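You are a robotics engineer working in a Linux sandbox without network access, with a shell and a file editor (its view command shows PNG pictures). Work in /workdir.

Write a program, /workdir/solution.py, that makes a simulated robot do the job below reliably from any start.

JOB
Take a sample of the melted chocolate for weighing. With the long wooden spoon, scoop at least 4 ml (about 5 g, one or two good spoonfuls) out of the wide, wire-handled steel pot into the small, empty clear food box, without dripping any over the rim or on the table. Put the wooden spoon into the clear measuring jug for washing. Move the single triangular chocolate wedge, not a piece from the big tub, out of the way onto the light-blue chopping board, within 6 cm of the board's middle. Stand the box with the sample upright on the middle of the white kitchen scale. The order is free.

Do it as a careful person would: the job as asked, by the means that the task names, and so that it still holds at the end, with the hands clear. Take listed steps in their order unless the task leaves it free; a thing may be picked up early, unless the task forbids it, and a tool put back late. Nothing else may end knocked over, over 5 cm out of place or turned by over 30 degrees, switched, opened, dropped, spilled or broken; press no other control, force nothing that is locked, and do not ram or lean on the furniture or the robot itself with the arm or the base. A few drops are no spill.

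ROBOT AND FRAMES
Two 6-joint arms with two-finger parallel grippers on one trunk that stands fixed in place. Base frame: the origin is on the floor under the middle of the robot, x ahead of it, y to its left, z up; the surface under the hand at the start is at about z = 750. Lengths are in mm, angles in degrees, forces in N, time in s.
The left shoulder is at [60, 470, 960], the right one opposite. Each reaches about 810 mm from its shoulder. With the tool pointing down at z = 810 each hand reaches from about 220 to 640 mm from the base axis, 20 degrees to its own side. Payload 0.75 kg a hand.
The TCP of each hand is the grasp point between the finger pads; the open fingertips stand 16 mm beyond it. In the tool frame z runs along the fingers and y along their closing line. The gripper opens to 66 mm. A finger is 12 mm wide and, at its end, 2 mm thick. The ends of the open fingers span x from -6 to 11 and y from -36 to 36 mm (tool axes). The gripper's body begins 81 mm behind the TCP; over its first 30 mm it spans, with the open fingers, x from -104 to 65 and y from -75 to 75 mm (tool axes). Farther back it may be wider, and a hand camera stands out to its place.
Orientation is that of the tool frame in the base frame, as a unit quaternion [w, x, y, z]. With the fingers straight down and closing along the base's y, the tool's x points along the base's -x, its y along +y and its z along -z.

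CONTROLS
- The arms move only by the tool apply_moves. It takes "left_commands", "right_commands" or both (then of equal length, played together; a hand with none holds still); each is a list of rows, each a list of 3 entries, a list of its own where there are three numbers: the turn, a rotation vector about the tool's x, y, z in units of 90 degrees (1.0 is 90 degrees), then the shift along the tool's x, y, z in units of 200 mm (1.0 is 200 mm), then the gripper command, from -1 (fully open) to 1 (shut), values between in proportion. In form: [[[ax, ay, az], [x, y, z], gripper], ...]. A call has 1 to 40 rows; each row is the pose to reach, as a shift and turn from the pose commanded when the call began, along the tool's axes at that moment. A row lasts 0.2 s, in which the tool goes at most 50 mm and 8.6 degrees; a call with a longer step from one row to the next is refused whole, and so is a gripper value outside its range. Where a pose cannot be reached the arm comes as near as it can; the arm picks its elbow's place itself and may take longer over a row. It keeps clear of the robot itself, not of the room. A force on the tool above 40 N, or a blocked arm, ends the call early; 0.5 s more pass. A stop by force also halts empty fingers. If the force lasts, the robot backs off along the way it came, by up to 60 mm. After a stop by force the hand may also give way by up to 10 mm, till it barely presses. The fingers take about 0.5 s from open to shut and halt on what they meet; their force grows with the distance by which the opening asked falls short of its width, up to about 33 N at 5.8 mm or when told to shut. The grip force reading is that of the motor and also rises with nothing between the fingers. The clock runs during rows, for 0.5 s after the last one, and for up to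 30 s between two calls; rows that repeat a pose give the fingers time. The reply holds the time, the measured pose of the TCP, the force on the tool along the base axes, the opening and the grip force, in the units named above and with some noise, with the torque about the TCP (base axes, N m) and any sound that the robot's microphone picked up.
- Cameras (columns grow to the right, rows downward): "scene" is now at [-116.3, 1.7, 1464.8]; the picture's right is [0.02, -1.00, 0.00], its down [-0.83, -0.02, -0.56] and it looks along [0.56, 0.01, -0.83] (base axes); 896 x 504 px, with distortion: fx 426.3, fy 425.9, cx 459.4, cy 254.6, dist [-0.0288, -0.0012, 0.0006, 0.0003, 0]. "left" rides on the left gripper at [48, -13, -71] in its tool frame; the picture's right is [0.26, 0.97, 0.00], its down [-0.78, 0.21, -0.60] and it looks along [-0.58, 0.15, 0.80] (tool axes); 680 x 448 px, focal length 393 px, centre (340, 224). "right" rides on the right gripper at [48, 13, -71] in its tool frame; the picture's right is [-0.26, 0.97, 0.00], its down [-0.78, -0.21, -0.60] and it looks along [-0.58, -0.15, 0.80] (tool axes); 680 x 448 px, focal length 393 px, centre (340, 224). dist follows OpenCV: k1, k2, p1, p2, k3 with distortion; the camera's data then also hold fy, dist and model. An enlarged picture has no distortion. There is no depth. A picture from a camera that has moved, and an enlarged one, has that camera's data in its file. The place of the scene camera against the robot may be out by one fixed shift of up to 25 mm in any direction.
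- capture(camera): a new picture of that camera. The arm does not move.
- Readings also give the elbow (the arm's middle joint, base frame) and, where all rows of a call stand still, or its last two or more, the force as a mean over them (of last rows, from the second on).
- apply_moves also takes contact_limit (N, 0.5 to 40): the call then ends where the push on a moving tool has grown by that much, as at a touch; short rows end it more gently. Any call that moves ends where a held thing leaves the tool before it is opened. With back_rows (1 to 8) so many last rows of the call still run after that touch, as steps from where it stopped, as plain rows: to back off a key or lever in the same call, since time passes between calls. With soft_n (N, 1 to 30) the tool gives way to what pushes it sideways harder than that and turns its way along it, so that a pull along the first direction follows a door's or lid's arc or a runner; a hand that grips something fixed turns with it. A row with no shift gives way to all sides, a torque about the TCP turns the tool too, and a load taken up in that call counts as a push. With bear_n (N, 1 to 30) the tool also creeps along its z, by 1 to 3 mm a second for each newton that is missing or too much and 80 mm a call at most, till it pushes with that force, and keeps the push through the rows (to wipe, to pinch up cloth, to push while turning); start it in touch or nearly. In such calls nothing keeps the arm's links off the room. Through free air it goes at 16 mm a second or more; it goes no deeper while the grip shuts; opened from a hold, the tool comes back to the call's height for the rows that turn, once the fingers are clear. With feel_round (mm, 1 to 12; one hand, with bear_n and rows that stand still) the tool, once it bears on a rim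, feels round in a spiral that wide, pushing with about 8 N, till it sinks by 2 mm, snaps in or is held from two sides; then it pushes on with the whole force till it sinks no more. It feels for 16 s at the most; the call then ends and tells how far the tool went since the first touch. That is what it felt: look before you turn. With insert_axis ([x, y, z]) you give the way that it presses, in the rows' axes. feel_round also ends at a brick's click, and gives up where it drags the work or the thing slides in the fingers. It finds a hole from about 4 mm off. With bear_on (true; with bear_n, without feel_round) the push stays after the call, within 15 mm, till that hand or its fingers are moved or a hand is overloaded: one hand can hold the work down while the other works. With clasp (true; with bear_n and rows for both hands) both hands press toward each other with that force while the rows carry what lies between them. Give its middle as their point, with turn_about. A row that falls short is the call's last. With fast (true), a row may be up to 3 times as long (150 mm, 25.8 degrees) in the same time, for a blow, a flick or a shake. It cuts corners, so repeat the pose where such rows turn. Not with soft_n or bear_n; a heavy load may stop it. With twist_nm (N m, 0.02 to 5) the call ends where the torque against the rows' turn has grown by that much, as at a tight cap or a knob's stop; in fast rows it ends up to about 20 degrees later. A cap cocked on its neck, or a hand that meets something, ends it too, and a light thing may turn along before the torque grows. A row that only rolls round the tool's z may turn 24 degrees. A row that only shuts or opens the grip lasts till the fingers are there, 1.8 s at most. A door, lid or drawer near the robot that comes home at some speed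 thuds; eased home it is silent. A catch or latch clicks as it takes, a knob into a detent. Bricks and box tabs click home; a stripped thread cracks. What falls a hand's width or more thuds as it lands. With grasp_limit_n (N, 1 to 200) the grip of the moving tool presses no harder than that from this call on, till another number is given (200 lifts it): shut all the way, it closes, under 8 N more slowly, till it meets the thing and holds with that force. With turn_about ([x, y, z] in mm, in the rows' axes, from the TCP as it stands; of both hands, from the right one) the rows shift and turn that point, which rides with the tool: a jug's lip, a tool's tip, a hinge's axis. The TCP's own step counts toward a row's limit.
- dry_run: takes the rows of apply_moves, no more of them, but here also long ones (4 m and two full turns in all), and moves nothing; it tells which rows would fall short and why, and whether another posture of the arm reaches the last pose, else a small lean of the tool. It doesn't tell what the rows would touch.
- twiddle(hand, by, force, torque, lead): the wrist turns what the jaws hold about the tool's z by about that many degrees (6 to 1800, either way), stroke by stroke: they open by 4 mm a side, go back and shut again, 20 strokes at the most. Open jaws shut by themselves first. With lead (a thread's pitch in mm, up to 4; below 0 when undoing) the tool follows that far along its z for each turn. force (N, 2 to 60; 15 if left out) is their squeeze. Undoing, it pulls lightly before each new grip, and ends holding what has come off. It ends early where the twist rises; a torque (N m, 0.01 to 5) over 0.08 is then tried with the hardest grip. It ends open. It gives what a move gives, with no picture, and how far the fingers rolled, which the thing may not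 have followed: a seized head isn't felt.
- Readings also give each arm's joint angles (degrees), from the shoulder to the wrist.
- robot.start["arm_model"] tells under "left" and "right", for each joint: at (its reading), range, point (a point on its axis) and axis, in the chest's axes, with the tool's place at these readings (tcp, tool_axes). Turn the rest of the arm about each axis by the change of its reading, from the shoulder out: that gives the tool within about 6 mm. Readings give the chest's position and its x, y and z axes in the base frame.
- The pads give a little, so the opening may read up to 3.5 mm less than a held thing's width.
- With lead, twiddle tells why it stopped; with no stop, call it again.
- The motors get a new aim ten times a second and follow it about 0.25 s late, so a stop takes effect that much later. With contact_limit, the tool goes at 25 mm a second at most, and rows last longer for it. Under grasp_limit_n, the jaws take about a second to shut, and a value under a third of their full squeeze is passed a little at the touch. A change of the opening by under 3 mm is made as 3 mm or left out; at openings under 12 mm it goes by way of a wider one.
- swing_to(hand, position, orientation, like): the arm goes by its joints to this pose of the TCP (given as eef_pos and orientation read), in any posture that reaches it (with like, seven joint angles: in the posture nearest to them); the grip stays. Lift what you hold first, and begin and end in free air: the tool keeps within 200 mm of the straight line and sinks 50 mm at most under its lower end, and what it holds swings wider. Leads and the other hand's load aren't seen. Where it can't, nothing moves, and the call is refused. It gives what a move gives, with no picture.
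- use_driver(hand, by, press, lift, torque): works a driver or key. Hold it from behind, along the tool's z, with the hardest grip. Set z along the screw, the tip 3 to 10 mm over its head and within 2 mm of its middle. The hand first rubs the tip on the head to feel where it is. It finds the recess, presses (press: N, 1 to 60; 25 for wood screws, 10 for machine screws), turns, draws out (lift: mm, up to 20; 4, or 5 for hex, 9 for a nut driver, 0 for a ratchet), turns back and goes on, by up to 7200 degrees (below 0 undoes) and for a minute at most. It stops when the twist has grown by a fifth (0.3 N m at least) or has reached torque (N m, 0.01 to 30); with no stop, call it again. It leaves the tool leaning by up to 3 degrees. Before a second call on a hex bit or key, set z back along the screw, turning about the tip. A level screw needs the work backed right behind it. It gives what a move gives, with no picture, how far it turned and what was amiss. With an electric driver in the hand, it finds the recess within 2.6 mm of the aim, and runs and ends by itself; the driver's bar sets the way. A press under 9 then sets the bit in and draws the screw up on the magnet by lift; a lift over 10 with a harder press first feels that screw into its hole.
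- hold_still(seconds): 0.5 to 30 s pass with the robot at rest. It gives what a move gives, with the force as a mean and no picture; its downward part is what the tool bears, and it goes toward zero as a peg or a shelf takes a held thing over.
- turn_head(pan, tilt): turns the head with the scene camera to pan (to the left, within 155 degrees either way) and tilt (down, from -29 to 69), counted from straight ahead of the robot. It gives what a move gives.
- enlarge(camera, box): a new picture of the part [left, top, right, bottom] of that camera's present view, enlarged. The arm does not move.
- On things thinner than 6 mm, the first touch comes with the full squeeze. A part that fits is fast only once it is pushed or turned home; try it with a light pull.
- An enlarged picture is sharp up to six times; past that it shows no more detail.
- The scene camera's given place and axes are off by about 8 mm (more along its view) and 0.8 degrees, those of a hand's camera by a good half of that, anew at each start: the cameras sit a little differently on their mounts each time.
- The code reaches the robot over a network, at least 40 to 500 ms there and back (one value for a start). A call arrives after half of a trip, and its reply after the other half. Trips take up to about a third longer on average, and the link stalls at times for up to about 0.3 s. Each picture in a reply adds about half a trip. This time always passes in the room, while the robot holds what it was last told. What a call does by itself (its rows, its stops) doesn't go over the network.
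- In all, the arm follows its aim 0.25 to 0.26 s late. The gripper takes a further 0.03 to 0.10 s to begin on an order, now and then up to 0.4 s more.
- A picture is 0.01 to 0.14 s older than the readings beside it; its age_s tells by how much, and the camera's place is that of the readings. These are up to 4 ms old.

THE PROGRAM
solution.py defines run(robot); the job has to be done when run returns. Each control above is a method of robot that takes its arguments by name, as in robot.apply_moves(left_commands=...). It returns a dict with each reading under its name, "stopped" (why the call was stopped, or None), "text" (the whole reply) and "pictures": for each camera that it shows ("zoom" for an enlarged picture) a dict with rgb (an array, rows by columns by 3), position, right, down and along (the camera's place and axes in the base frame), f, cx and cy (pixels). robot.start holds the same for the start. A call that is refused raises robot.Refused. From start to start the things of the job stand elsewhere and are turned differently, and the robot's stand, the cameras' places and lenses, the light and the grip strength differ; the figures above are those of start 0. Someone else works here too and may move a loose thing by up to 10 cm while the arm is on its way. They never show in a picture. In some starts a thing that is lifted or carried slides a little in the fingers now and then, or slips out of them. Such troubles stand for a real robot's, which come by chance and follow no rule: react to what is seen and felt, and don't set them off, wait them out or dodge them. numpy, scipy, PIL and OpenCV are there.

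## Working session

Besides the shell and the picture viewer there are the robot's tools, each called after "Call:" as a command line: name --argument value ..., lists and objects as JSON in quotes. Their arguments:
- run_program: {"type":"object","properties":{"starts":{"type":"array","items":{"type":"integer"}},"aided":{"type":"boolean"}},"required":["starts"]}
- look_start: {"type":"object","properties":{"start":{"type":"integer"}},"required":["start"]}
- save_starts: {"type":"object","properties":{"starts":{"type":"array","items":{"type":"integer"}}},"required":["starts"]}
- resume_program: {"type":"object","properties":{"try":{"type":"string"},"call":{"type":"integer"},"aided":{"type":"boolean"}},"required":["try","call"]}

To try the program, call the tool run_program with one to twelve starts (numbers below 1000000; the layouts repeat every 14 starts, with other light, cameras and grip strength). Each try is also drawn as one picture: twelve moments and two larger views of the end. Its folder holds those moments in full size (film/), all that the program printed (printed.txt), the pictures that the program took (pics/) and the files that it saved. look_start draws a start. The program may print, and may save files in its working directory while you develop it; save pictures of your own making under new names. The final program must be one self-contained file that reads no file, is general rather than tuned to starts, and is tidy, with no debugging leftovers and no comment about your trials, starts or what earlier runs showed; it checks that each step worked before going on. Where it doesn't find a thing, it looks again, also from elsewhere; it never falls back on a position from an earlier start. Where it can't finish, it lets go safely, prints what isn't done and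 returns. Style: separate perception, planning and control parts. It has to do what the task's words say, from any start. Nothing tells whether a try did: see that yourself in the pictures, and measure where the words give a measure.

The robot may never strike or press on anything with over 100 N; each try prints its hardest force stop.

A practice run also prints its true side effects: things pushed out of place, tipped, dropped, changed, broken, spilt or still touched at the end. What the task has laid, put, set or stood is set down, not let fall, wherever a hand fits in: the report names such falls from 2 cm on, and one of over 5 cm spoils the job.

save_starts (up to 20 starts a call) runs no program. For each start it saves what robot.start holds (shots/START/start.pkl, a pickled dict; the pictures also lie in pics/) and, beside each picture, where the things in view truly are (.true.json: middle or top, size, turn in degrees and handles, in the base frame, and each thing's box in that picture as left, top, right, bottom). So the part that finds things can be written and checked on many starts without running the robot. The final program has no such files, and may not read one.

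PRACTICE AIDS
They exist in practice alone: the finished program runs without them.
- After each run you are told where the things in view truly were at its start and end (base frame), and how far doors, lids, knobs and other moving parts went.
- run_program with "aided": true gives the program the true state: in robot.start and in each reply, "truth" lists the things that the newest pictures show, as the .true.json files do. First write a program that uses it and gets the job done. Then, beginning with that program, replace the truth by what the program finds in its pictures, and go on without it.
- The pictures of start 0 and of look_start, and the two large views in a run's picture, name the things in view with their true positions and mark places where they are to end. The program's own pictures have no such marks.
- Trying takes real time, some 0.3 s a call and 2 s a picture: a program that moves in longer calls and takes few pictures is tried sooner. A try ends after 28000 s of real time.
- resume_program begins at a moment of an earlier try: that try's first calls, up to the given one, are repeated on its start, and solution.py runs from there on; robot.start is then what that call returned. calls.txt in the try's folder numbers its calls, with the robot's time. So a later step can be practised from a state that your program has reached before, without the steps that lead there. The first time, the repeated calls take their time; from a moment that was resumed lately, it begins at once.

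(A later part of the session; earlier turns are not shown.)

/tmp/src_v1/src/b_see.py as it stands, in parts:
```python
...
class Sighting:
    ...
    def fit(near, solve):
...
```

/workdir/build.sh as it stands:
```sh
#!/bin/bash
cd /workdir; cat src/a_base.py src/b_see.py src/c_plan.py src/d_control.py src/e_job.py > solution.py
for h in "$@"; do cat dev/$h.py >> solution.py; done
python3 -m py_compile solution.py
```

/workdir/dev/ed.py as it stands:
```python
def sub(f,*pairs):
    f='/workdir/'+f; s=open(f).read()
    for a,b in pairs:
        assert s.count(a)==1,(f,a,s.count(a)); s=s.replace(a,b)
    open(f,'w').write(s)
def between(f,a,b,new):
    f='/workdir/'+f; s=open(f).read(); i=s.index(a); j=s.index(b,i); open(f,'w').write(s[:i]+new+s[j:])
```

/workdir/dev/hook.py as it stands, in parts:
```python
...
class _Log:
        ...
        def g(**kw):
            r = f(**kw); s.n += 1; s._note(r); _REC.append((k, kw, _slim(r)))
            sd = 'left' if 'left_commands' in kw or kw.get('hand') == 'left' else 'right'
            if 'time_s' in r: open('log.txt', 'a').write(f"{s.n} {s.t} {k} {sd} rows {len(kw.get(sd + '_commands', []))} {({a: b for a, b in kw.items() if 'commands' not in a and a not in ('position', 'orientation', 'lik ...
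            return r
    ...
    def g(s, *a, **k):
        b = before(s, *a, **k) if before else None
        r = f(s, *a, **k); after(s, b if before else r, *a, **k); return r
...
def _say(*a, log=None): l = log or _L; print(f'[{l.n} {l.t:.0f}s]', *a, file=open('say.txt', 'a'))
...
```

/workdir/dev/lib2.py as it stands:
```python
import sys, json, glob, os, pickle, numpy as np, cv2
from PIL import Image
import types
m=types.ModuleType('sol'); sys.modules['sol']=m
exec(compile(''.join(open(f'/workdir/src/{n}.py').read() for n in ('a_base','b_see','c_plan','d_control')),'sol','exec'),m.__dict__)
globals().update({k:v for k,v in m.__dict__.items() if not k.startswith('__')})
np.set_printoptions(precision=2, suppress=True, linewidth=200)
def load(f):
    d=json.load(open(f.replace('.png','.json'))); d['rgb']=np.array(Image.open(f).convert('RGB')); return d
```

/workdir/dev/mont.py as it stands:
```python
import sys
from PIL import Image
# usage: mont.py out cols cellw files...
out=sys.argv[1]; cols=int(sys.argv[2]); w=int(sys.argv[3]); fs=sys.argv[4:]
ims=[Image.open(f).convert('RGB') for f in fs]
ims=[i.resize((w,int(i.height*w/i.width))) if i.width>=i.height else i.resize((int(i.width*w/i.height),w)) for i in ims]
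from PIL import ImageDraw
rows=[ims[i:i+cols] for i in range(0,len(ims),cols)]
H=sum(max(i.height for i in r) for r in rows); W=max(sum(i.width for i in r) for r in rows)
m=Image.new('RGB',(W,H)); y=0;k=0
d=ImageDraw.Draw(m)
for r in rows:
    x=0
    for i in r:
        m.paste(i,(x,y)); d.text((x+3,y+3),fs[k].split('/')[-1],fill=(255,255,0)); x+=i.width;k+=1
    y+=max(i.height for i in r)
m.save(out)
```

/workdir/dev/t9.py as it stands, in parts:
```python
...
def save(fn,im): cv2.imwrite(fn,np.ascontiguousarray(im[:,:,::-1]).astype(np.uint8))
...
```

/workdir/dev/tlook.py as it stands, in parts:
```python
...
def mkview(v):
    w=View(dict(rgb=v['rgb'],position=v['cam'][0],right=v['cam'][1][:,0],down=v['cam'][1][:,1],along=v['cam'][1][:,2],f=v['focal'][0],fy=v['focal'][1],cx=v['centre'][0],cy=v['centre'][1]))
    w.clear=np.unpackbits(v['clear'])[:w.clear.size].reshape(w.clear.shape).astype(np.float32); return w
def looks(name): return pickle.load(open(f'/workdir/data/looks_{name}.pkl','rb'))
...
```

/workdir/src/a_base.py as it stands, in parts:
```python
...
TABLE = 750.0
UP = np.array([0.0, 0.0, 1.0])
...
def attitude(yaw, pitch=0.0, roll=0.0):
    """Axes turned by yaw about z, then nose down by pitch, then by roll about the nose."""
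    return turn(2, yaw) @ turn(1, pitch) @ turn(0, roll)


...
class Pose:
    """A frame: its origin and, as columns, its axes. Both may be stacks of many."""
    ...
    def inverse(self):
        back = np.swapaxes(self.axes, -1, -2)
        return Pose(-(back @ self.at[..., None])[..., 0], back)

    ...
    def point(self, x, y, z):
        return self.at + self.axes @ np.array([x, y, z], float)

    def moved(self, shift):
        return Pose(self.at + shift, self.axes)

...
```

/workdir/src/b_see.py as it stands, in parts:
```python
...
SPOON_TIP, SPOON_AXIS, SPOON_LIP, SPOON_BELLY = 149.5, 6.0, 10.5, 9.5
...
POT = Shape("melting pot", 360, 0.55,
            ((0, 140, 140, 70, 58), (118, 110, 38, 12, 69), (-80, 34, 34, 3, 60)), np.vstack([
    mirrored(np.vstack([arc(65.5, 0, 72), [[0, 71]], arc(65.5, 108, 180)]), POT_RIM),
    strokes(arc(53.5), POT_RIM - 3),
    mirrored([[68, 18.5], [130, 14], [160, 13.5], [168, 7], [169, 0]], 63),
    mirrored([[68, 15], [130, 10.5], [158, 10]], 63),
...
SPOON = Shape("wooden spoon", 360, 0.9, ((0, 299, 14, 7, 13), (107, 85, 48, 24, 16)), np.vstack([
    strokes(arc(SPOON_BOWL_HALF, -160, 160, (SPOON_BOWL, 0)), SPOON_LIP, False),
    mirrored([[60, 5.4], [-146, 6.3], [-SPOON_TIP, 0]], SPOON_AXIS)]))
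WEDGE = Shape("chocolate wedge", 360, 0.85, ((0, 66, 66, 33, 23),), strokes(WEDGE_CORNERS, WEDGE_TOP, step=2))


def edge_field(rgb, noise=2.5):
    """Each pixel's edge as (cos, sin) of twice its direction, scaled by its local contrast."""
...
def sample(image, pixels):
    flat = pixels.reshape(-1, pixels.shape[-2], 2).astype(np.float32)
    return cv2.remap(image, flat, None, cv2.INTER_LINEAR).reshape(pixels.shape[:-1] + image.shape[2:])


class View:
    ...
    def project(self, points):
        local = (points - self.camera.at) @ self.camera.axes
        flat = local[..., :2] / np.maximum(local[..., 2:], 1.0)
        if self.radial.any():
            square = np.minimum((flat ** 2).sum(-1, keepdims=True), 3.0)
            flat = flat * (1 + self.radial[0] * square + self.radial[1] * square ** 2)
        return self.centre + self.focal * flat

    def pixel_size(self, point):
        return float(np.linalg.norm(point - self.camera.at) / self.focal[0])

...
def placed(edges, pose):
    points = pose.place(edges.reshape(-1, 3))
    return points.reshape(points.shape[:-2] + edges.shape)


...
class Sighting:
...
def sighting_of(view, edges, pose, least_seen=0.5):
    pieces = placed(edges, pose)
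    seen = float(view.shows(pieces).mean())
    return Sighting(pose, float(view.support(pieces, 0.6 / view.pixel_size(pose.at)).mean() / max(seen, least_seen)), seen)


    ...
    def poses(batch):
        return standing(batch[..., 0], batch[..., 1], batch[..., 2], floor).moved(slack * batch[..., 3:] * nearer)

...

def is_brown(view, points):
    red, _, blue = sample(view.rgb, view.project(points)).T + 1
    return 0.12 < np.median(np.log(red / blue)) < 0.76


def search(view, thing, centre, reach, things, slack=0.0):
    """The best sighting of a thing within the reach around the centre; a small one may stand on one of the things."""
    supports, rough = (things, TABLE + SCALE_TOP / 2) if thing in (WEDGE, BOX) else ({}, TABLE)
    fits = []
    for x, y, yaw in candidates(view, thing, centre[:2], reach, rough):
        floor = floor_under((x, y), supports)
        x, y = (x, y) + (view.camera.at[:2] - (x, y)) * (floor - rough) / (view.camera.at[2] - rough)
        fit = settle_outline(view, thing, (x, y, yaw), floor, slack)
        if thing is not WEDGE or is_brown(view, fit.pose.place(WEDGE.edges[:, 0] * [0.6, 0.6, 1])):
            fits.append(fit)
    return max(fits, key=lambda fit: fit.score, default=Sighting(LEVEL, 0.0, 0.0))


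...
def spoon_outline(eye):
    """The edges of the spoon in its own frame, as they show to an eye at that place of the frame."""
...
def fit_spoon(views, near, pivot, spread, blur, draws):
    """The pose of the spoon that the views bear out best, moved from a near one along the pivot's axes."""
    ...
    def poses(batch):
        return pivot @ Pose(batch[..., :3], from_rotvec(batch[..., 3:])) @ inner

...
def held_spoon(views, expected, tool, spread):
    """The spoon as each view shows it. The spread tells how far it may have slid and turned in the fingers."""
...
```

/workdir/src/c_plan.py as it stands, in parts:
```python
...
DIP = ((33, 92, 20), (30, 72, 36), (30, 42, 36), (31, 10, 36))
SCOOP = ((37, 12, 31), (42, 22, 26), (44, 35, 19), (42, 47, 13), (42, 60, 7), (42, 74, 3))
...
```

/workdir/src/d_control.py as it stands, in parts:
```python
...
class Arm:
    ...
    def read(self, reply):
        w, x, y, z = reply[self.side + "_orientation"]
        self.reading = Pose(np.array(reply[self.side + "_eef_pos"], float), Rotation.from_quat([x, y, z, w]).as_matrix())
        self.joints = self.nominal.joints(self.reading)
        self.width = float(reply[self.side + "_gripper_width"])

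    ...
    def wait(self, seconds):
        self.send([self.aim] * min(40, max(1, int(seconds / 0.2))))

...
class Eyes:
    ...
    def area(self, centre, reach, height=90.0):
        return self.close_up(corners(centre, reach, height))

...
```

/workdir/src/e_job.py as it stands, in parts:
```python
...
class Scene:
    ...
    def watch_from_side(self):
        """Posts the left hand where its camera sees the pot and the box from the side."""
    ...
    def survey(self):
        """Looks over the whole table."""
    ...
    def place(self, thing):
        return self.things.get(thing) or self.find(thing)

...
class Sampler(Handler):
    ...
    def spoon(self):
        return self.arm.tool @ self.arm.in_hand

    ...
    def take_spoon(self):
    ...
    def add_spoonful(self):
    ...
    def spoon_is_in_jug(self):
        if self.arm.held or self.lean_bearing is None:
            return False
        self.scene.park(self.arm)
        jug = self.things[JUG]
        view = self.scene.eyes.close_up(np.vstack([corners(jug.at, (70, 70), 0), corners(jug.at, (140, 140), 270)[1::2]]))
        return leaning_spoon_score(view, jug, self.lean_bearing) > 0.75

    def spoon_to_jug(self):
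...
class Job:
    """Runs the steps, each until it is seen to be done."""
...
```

```bash
cd /workdir; python3 - <<'E'
exec(open('/workdir/dev/ed.py').read())
between('src/b_see.py','def is_brown(','def search(','''def has_its_colour(view, thing, pose):
    """Whether a thing whose outline is easily mistaken is also as brown as it should be."""
    if thing not in TINTS:
        return True
    points, least, most = TINTS[thing]
    red, _, blue = sample(view.rgb, view.project(pose.place(points))).T + 1
    return least < np.median(np.log(red / blue)) < most


''')
sub('src/b_see.py',("if thing is not WEDGE or is_brown(view, fit.pose.place(WEDGE.edges[:, 0] * [0.6, 0.6, 1])):","if has_its_colour(view, thing, fit.pose):"),
('''WEDGE_TOP, step=2))
''','''WEDGE_TOP, step=2))
TINTS = {WEDGE: (WEDGE.edges[:, 0] * [0.6, 0.6, 1], 0.12, 0.76),
         SPOON: (np.array([(x, 0, 10) for x in range(-140, 140, 10)]), 0.3, 1.02)}
'''))
E
cat > dev/exp3.py <<'E'
def _run(robot):
    job = Job(robot); sc = job.scene; s = job.sampler; sc.survey(); sc.watch_from_side(); s.take_spoon(); g = s.guide
    for k, kind in enumerate(('plain', 'plain', 'dwell', 'stir', 'fast')):
        def guide(poses, step):
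            deep = abs(poses[-1].point(SPOON_TIP, 0, 6)[2] - TABLE - DIP[-1][1]) < 0.5 and len(poses) > 1
            g(poses, 30.0 if deep and kind == 'fast' else step)
            if deep:
                now = s.spoon(); _say('DEEP', kind, now.point(SPOON_TIP, 0, 6)[2] - TABLE)
                if kind == 'dwell': s.arm.wait(4)
                if kind == 'stir':
                    d = now.axes[:, 1]; g([poses[-1].moved(d * a + UP * 3) for a in (12, -12, 12, -12)] + [poses[-1]], 12.0)
                if k: cv2.imwrite(f't{k}a.png', sc.eyes.area(sc.things[POT].at, (75, 75), 60).rgb.astype(np.uint8)[..., ::-1])
            if len(poses) == len(SCOOP):
                cv2.imwrite(f't{k}b.png', sc.eyes.area(sc.things[POT].at + [20, 0, 0], (75, 75), 80).rgb.astype(np.uint8)[..., ::-1])
        s.guide = guide
        s.add_spoonful()
    s.guide = g; s.spoon_to_jug(); s.spoon_is_in_jug()
E
./build.sh hook exp3
```

```text
(no output)
```

Call:
run_program --starts '[25]' --aided true

```text
start 25: the program ran to its end; ended at 347 s after 187 calls; force stops 0; side effects: none; picture: runs/024_start25/film.png
truly, at the start (base frame, mm): wooden spoon middle [370.0, -180.0, 758.0], turned 0.0 degrees; melting pot middle [386.0, -25.0, 784.0], turned -85.0 degrees; food box middle [361.0, 132.0, 780.0], turned -14.0 degrees; measuring jug middle [349.0, -295.0, 822.0], turned 9.0 degrees; chocolate wedge middle [381.0, 293.0, 779.0], turned -90.0 degrees; chopping board top [607.0, 213.0, 758.0], turned -93.0 degrees; kitchen scale pan top [378.0, 300.0, 768.0], turned -90.0 degrees; kitchen scale tare button middle [274.0, 245.0, 769.0], slid to -0.0 (shut 0.0, open 2.0); kitchen scale middle [360.0, 300.0, 759.0], turned -90.0 degrees; chopping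 board middle [608.0, 225.0, 754.0], turned -93.0 degrees
truly, at the end (base frame, mm): wooden spoon middle [347.0, -332.0, 879.0], turned 107.0 degrees; melting pot middle [386.0, -25.0, 784.0], turned -85.0 degrees; food box middle [361.0, 132.0, 780.0], turned -14.0 degrees; measuring jug middle [349.0, -295.0, 822.0], turned 9.0 degrees; chocolate wedge middle [381.0, 293.0, 779.0], turned -90.0 degrees; chopping board top [607.0, 213.0, 758.0], turned -93.0 degrees; kitchen scale pan top [378.0, 300.0, 768.0], turned -90.0 degrees; kitchen scale tare button middle [274.0, 245.0, 769.0], slid to -0.0 (shut 0.0, open 2.0); kitchen scale middle [360.0, 300.0, 759.0], turned -90.0 degrees; chopping board middle [608.0, 225.0, 754.0], turned -93.0 degrees; gas knob middle [669.0, 193.0, 798.0], turned to 0.0 degrees (shut 0.0, open 170.0); cartridge lever middle [669.0, 137.0, 784.0], slid to 34.0 (shut 0.0, open 34.0)
truly, parts that move: kitchen scale tare button slides from 0 (shut) to 2 (open) mm: -0 at the start, -0 to -0 on the way, -0 at the end; gas knob turns from 0 (shut) to 170 (open) degrees: 0 at the start, 0 to 0 on the way, 0 at the end; cartridge lever slides from 0 (shut) to 34 (open) mm: 34 at the start, 34 to 34 on the way, 34 at the end
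```

```bash
cd /workdir; cut -c1-215 runs/024_start25/say.txt; cat runs/024_start25/printed.txt; python3 dev/mont.py /tmp/m.png 3 600 runs/024_start25/t*.png
```

```text
[11 21s] side [0.83, 0.96]
[12 21s] find wooden spoon [ 351.8 -166.5  750. ] 0 ([370.0, -180.0, 758.0], 0.0, 0)
[15 28s] align right wooden spoon [0.68, 1.28] tool-read [-22.2  16.9  -0.4] [2.9 2.7 1.8]
[19 34s] align right wooden spoon [1.03, 1.18] tool-read [-25.4  15.5  -1.6] [3.  2.4 1.7]
[21 38s] align right wooden spoon [0.94, 1.07] tool-read [-27.1  16.1  -1.2] [2.9 2.3 1.4]
[26 46s] touch right [ 328.4 -177.4  775.6] tool [ 301.9 -161.2  774.6]
[30 52s] touch right [ 330.8 -179.4  774.6] tool [ 304.4 -163.2  773.6]
[32 55s] took wooden spoon w 10.9 q [ 59.  32. 107. -32.  52.  80.] tool in thing [-46.9   2.4  16.1] z [0.28, -0.25, -0.93] ([370.0, -178.0, 758.0], 0.0, 14)
[37 63s] look pot 1.18/0.7 1.16/0.9 surprise [ 6.2  1.3 -2.3] tip [ 39.6  -5.2 144.8] pitch 9.3 tilt 11 err [ 0.   0.4 -0.2] true tilt 20 hold [-3. -0.  1.  5.  1. -1.]
[40 67s] look pot 1.12/0.8 1.12/0.9 surprise [-1.1 -1.8 -1.3] tip [27.1  0.2 65.7] pitch 36.3 tilt 36 err [-0.   0.6 -1.2] true tilt 38 hold [-3. -0.  2.  6.  1. -1.]
[41 71s] DEEP plain 3.6379074573351318
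[45 75s] look pot 1.11/0.8 1.02/0.7 surprise [-0.8  4.9 15. ] tip [42.7  2.3 81. ] pitch 0.5 tilt 2 err [-0.1  0.8  0.3] true tilt 14 hold [-4.  0.  2.  8. -1. -2.]
[50 82s] look pot 1.09/0.8 1.04/0.7 surprise [-1.2 -0.3  1.3] tip [39.3 -1.4 87.9] pitch 1.0 tilt 2 err [-0.7  1.1  0.5] true tilt 12 hold [-4.  0.  2. 10. -2. -2.]
[53 87s] look box 1.18/0.8 1.05/0.7 surprise [ 4.3  0.9 -0.3] tip [33.6  3.7 95.9] pitch 1.0 tilt 2 err [ 0.5  1.6 -0.3] true tilt 10 hold [-4. -0.  2. 11. -2. -2.]
[58 107s] look box 1.23/0.8 1.17/0.6 surprise [-0.1 -0.1 -0.2] tip [28.5 11.5 88.5] pitch 1.5 tilt 2 err [ 0.1  1.6 -0.6] true tilt 9 hold [-4. -0.  2. 11. -2. -2.]
[60 112s] PUDDLE 1653.0
[63 113s] look pot 1.18/0.8 1.02/1.0 surprise [-1.1 -0.5  0. ] tip [ 33.7   0.4 121.6] pitch 7.8 tilt 8 err [ 1.   0.4 -1.1] true tilt 12 hold [-4. -0.  2. 12. -2. -2.]
[66 117s] look pot 1.17/0.9 1.11/0.8 surprise [-2.8 -0.6  2.2] tip [29.5  2.2 74.6] pitch 35.7 tilt 36 err [ 0.8 -0.7 -1.6] true tilt 37 hold [-3. -0.  3. 12. -3. -2.]
[67 121s] DEEP plain 10.210741156625659
[72 125s] look pot 1.24/0.8 1.09/0.7 surprise [0.3 1.7 2.7] tip [43.4  1.8 76.6] pitch 2.5 tilt 3 err [-0.7  0.6  0. ] true tilt 8 hold [-3. -0.  3. 13. -3. -2.]
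[77 132s] look pot 1.15/0.8 1.19/0.7 surprise [ 0.2 -0.2 -0.5] tip [41.7 -0.4 92.5] pitch 0.9 tilt 1 err [-0.6  1.1 -0.2] true tilt 8 hold [-3. -0.  3. 13. -3. -2.]
[80 137s] look box 1.20/0.8 1.13/0.6 surprise [1.1 0.3 0.4] tip [31.3 10.1 97. ] pitch 0.8 tilt 1 err [ 0.2  0.8 -0. ] true tilt 7 hold [-3. -0.  3. 13. -3. -2.]
[85 157s] look box 1.21/0.8 1.16/0.6 surprise [ 0.6 -0.1 -0.3] tip [29.3 10.6 88.5] pitch 1.7 tilt 2 err [-0.1  1.3 -0.1] true tilt 7 hold [-3. -0.  3. 13. -3. -2.]
[87 162s] PUDDLE 1590.5
[90 163s] look pot 1.13/0.7 1.09/0.8 surprise [ -3.3  -2.  -10. ] tip [ 31.1   0.5 109.5] pitch 11.0 tilt 11 err [-0.9 -0.4  0. ] true tilt 14 hold [-3.  0.  3. 14. -1. -2.]
[93 166s] look pot 1.23/0.9 1.09/0.8 surprise [-0.3 -2.2 -0.6] tip [31.1 -0.4 74.1] pitch 35.9 tilt 36 err [ 0.2 -0.1 -0.5] true tilt 37 hold [-3.  0.  3. 14. -0. -2.]
[94 170s] DEEP dwell 9.545563746200287
[100 179s] look pot 1.18/0.7 1.04/0.7 surprise [0.6 2.9 5.3] tip [44.4  1.6 79.7] pitch 1.9 tilt 2 err [0.1 0.4 0.7] true tilt 7 hold [-3.  0.  3. 14. -1. -2.]
[105 187s] look pot 1.16/0.8 1.17/0.7 surprise [-0.5 -0.4  0.1] tip [41.4  0.1 93.4] pitch 0.8 tilt 1 err [0.3 0.5 0.4] true tilt 7 hold [-3.  0.  3. 15. -1. -2.]
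[108 192s] look box 1.25/0.8 1.21/0.6 surprise [ -0.8   0.1 -10.7] tip [30.  11.9 83.5] pitch 3.7 tilt 4 err [0.  0.3 0.2] true tilt 8 hold [-5. -0.  3. 14.  0. -3.]
[114 212s] look box 1.24/0.8 1.17/0.6 surprise [ 1.1 -0.3 -1.5] tip [29.4 11.8 89.7] pitch 2.0 tilt 2 err [ 0.7  0.5 -0. ] true tilt 6 hold [-5. -0.  3. 14.  1. -3.]
[116 217s] PUDDLE 1594.5
[119 218s] look pot 1.18/0.7 1.09/0.8 surprise [-0.6 -0.5 -1.6] tip [ 33.4   1.1 120.2] pitch 8.7 tilt 9 err [ 0.2 -0.6 -0.3] true tilt 10 hold [-5. -0.  3. 15.  1. -3.]
[122 222s] look pot 1.23/0.9 1.09/0.8 surprise [-1. -1. -0.] tip [30.1  1.  74.6] pitch 35.8 tilt 36 err [ 0.5 -1.1 -1.4] true tilt 36 hold [-4. -0.  3. 15.  1. -3.]
[123 226s] DEEP stir 11.000592129131519
[129 233s] look pot 1.21/0.8 1.05/0.7 surprise [0.1 1.3 1.1] tip [43.1  1.6 75.5] pitch 3.1 tilt 3 err [-0.8 -0.2  0.7] true tilt 6 hold [-4. -0.  3. 15.  1. -3.]
[134 240s] look pot 1.16/0.8 1.07/0.7 surprise [ -1.5   0.  -11.2] tip [41.1  0.6 81.4] pitch 3.7 tilt 4 err [-1.3 -0.6  0.1] true tilt 7 hold [-4. -0.  4. 15.  4. -3.]
[137 245s] look box 1.23/0.8 1.14/0.7 surprise [ 2.8  0.2 -0.9] tip [ 31.8 -10.2  92.7] pitch 1.7 tilt 2 err [ 1.3  0.9 -0.7] true tilt 6 hold [-4. -0.  4. 15.  4. -3.]
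[142 265s] look box 1.24/0.8 1.13/0.7 surprise [ -1.8  -0.4 -10.1] tip [28.5 -8.4 82.4] pitch 3.8 tilt 4 err [ 0.8  0.5 -0.9] true tilt 8 hold [-4. -0.  4. 14.  6. -3.]
[144 270s] PUDDLE 1592.5
[147 271s] look pot 1.11/0.8 1.09/0.8 surprise [ -3.   -2.6 -17.6] tip [ 31.2  -0.5 104.2] pitch 13.1 tilt 13 err [ 0.  -0.4 -0.1] true tilt 14 hold [-3. -0.  4. 14. 11. -3.]
[150 275s] look pot 1.21/0.9 1.09/0.9 surprise [-0.8  0.4 -0.2] tip [29.4  2.1 70.9] pitch 35.9 tilt 36 err [ 1.4 -0.7 -0.9] true tilt 36 hold [-4. -0.  4. 14. 11. -3.]
[151 277s] DEEP fast 10.02985945406897
[156 281s] look pot 1.20/0.8 1.05/0.7 surprise [0.5 1.1 2. ] tip [43.1  0.8 78.3] pitch 2.6 tilt 3 err [-0.  -0.   0.1] true tilt 5 hold [-4. -0.  4. 14. 11. -3.]
[161 289s] look pot 1.18/0.8 1.15/0.7 surprise [ 0.1 -0.3 -0.4] tip [41.9 -0.6 91.9] pitch 1.1 tilt 1 err [-0.3  0.  -0.1] true tilt 5 hold [-4. -0.  4. 14. 12. -3.]
[164 294s] look box 1.24/0.8 1.17/0.7 surprise [ 1.6 -0.4  0.9] tip [ 30.7 -12.8  94.3] pitch 0.9 tilt 1 err [ 0.8  1.2 -0.3] true tilt 5 hold [-3. -0.  4. 14. 12. -3.]
[169 313s] look box 1.25/0.8 1.18/0.7 surprise [ -3.4  -0.1 -12.9] tip [26.5 -8.7 77.4] pitch 4.6 tilt 5 err [ 0.2  0.7 -0.6] true tilt 8 hold [-3. -0.  4. 14. 14. -3.]
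[171 318s] PUDDLE 1592.5
[175 326s] look jug 1.36/0.7 0.99/0.9 surprise [ 13.7  -1.1 -20.5] tip [ 33.5  -9.4 157. ] pitch 13.3 tilt 13 err [-3.9  1.2 -0.7] true tilt 16 hold [-2. -1.  5. 14. 18. -3.]
[178 331s] look jug 1.29/0.6 surprise [-4.  -8.7 -0.3] tip [  1.2   6.6 164.5] pitch 66.6 tilt 67 err [-1.8  1.3  0.5] true tilt 68 hold [-1. -1.  6. 14. 19. -3.]
[184 347s] LEANING 1.39
[187 347s] end 947s real
```

View /tmp/m.png

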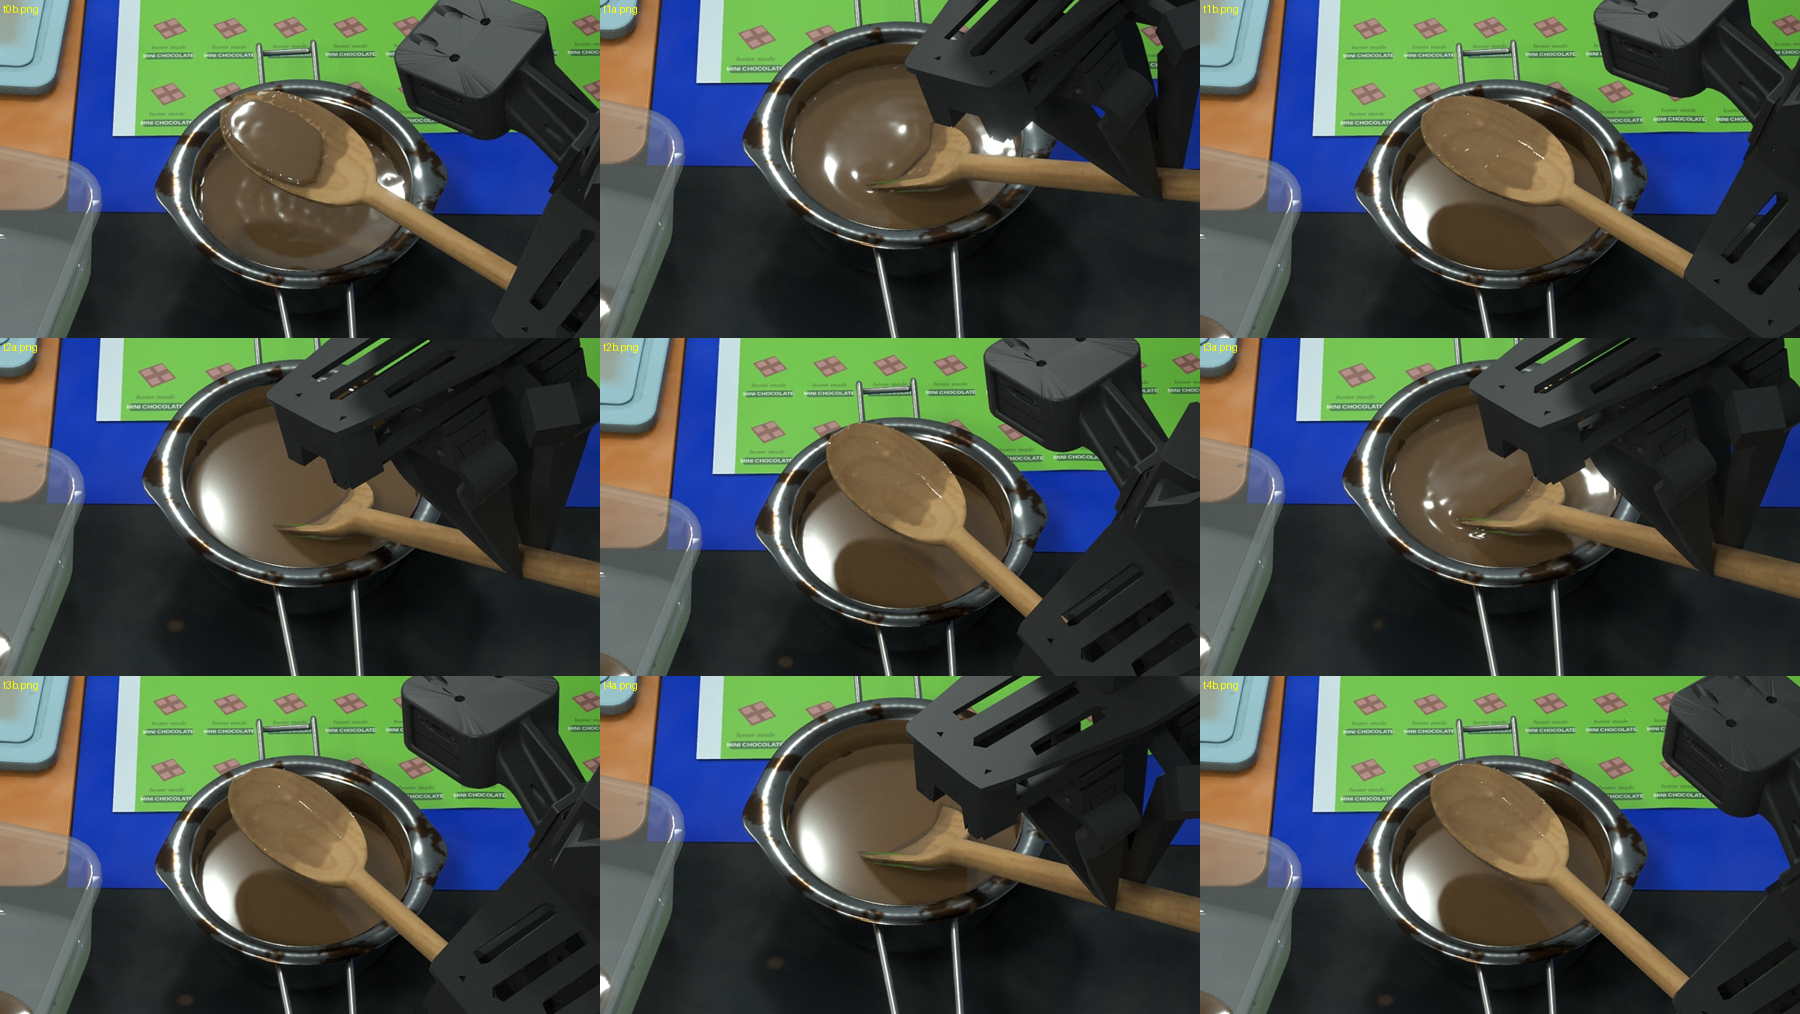

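```bash
cd /workdir; export OMP_NUM_THREADS=1 OPENBLAS_NUM_THREADS=1; sed -i 's/^np.set_print/np.set_print/' dev/lib2.py; python3 dev/mklooks.py runs/024_start25 12 2>&1 | tail -1; cat > /tmp/r.py <<'E'
exec(open('/workdir/dev/tlook.py').read().split("if __name__")[0])
roll=lambda p:np.degrees(np.arctan2(p.axes[2,1],p.axes[2,2]))
for name,n in (('024_start25',8),('023_start15',3),('021_start25',6),('021_start14',1)):
    for k,r in enumerate(looks(name)[:n]):
        vs=[mkview(v) for v in r['views']]; tool=Pose(*r['tool']); b=Pose(*r['before']); a=Pose(*r['after'])
        ss=held_spoon(vs,b,tool,(12,6,6,14,16,3)); p=ss[1].pose.pitch; t=r['truth']['tilt']; tr=np.degrees(np.arccos(min(1,np.cos(np.radians(t))/np.cos(np.radians(p)))))
        out=f"{name[-7:]} {k} pitch {p:.0f} true |roll| {tr:.0f} belief {roll(a):.0f} fits "+' '.join(f'{roll(s.pose):.0f}' for s in ss)
        for v,s in zip(vs,ss):
            prof=[]
            for ro in range(-24,25,4):
                near=Pose(s.pose.point(0,0,6)-attitude(s.pose.yaw,s.pose.pitch,ro)@[0,0,6],attitude(s.pose.yaw,s.pose.pitch,ro))
                q=fit_spoon([v],near,Pose(near.point(60,0,6),near.axes),(1.5,1.5,1.5,0.01,0.7,0.7),1.2,300)
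                prof.append(sighting_of(v,spoon_outline(q.inverse().point(*v.camera.at)),q,0.25).score)
            out+=' | '+' '.join(f'{100*(x-max(prof)):.0f}' for x in prof)
        print(out,flush=True)
E
python3 /tmp/r.py
```

```text
/workdir/runs/024_start25 12
start25 0 pitch 9 true |roll| 18 belief -6 fits -11 -12 | -18 -12 -7 0 -8 -26 -39 -41 -45 -49 -54 -54 -56 | -30 -27 -16 0 -12 -22 -29 -31 -34 -37 -36 -33 -30
start25 1 pitch 35 true |roll| 15 belief -2 fits -4 -5 | -27 -27 -24 -17 -9 0 -11 -26 -36 -40 -42 -40 -38 | -38 -39 -36 -23 -7 0 -11 -31 -34 -38 -47 -42 -43
start25 2 pitch -1 true |roll| 14 belief -2 fits -8 -9 | -18 -15 -11 -4 0 -6 -13 -20 -28 -38 -42 -45 -48 | -32 -31 -23 -8 0 -8 -22 -26 -34 -37 -40 -37 -41
start25 3 pitch 1 true |roll| 12 belief -2 fits -8 -7 | -13 -11 -6 -2 0 -3 -14 -18 -23 -30 -34 -38 -41 | -26 -23 -20 -12 0 -5 -19 -29 -28 -37 -34 -32 -38
start25 4 pitch 0 true |roll| 10 belief -1 fits -7 -6 | -22 -19 -13 -6 0 -2 -11 -19 -27 -32 -38 -44 -50 | -35 -32 -28 -19 -2 0 -27 -34 -35 -41 -47 -49 -55
start25 5 pitch 1 true |roll| 9 belief -1 fits -5 -3 | -21 -19 -16 -9 -2 0 -6 -20 -32 -40 -46 -48 -49 | -53 -52 -38 -28 -16 0 -17 -44 -46 -51 -59 -69 -72
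start25 6 pitch 8 true |roll| 9 belief -1 fits -4 -4 | -33 -30 -25 -21 -10 0 -9 -28 -40 -43 -47 -53 -56 | -36 -26 -20 -20 -11 0 -6 -17 -31 -36 -32 -32 -26
start25 7 pitch 35 true |roll| 12 belief 0 fits -1 -2 | -32 -28 -26 -20 -13 -8 0 -6 -20 -33 -34 -38 -46 | -34 -31 -34 -28 -21 -5 0 -11 -27 -32 -33 -37 -41
start15 0 pitch -1 true |roll| 2 belief 4 fits 8 7 | -38 -37 -36 -34 -29 -27 -25 -12 0 -12 -30 -41 -46 | -47 -42 -39 -29 -30 -28 -26 -16 0 -10 -10 -22 -23
start15 1 pitch 38 true |roll| 0 belief -1 fits 20 35 | -31 -34 -27 -22 -16 -11 -8 -13 -16 -12 -5 0 -5 | -37 -31 -25 -19 -9 0 -12 -11 -21 -24 -25 -25 -16
start15 2 pitch 37 true |roll| 0 belief 0 fits 24 15 | -42 -42 -42 -32 -30 -27 -28 -25 -19 -15 -13 -10 0 | -23 -15 -10 -8 -2 0 -6 -18 -16 -18 -16 -18 -17
start25 0 pitch -0 true |roll| 2 belief 4 fits 8 8 | -26 -26 -24 -25 -23 -21 -14 -6 0 -7 -22 -31 -37 | -38 -36 -29 -36 -35 -24 -19 -17 0 -8 -11 -18 -24
start25 1 pitch 35 true |roll| 7 belief 1 fits 5 5 | -32 -32 -33 -31 -25 -17 -6 0 -5 -16 -33 -37 -41 | -43 -41 -39 -35 -29 -27 -15 0 -14 -12 -20 -24 -20
start25 2 pitch -0 true |roll| 3 belief 1 fits 3 1 | -30 -28 -27 -27 -22 -16 -5 0 -13 -27 -28 -31 -35 | -44 -33 -28 -27 -22 -14 0 -8 -12 -31 -40 -42 -38
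start25 3 pitch -3 true |roll| 4 belief 0 fits 1 0 | -19 -19 -19 -18 -13 -6 0 -3 -16 -30 -30 -29 -29 | -34 -30 -27 -17 -18 -12 0 -5 -14 -32 -22 -20 -35
start25 4 pitch -1 true |roll| 4 belief -1 fits 0 1 | -35 -33 -32 -30 -22 -8 0 -7 -24 -36 -36 -33 -35 | -45 -46 -43 -36 -30 -23 0 -7 -24 -34 -43 -51 -55
start25 5 pitch -1 true |roll| 3 belief -0 fits 0 2 | -37 -35 -32 -28 -21 -8 0 -7 -23 -38 -47 -49 -55 | -48 -42 -44 -39 -25 -20 -3 0 -17 -31 -35 -45 -56
start14 0 pitch 19 true |roll| 16 belief 5 fits -10 -10 | -30 -23 -15 -2 0 -20 -40 -48 -58 -59 -62 -63 -65 | -41 -38 -23 0 -6 -16 -33 -32 -35 -35 -40 -39 -36
```

```bash
cd /workdir; cat > /tmp/v.py <<'E'
exec(open('/workdir/dev/tlook.py').read().split("if __name__")[0])
ims=[]
for name,k in (('023_start15',1),('023_start15',2),('024_start25',1)):
    r=looks(name)[k]; vs=[mkview(v) for v in r['views']]; ss=held_spoon(vs,Pose(*r['before']),Pose(*r['tool']),(12,6,6,14,16,3))
    for v,s in zip(vs,ss):
        im=(v.rgb*(0.5+0.5*v.clear[...,None])).astype(np.uint8).copy()
        for p in v.project(placed(spoon_outline(s.pose.inverse().point(*v.camera.at)),s.pose).mean(1)): cv2.circle(im,tuple(int(x) for x in p),1,(255,0,0),-1)
        c=v.project(s.pose.point(70,0,8)); h=int(100/v.pixel_size(s.pose.at)); ims.append(cv2.resize(cv2.getRectSubPix(im,(2*h,2*h),tuple(map(float,c))),(450,450)))
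Image.fromarray(np.vstack([np.hstack(ims[i::2]) for i in (0,1)])).save('/tmp/m.png')
E
python3 /tmp/v.py
```

```text
(no output)
```

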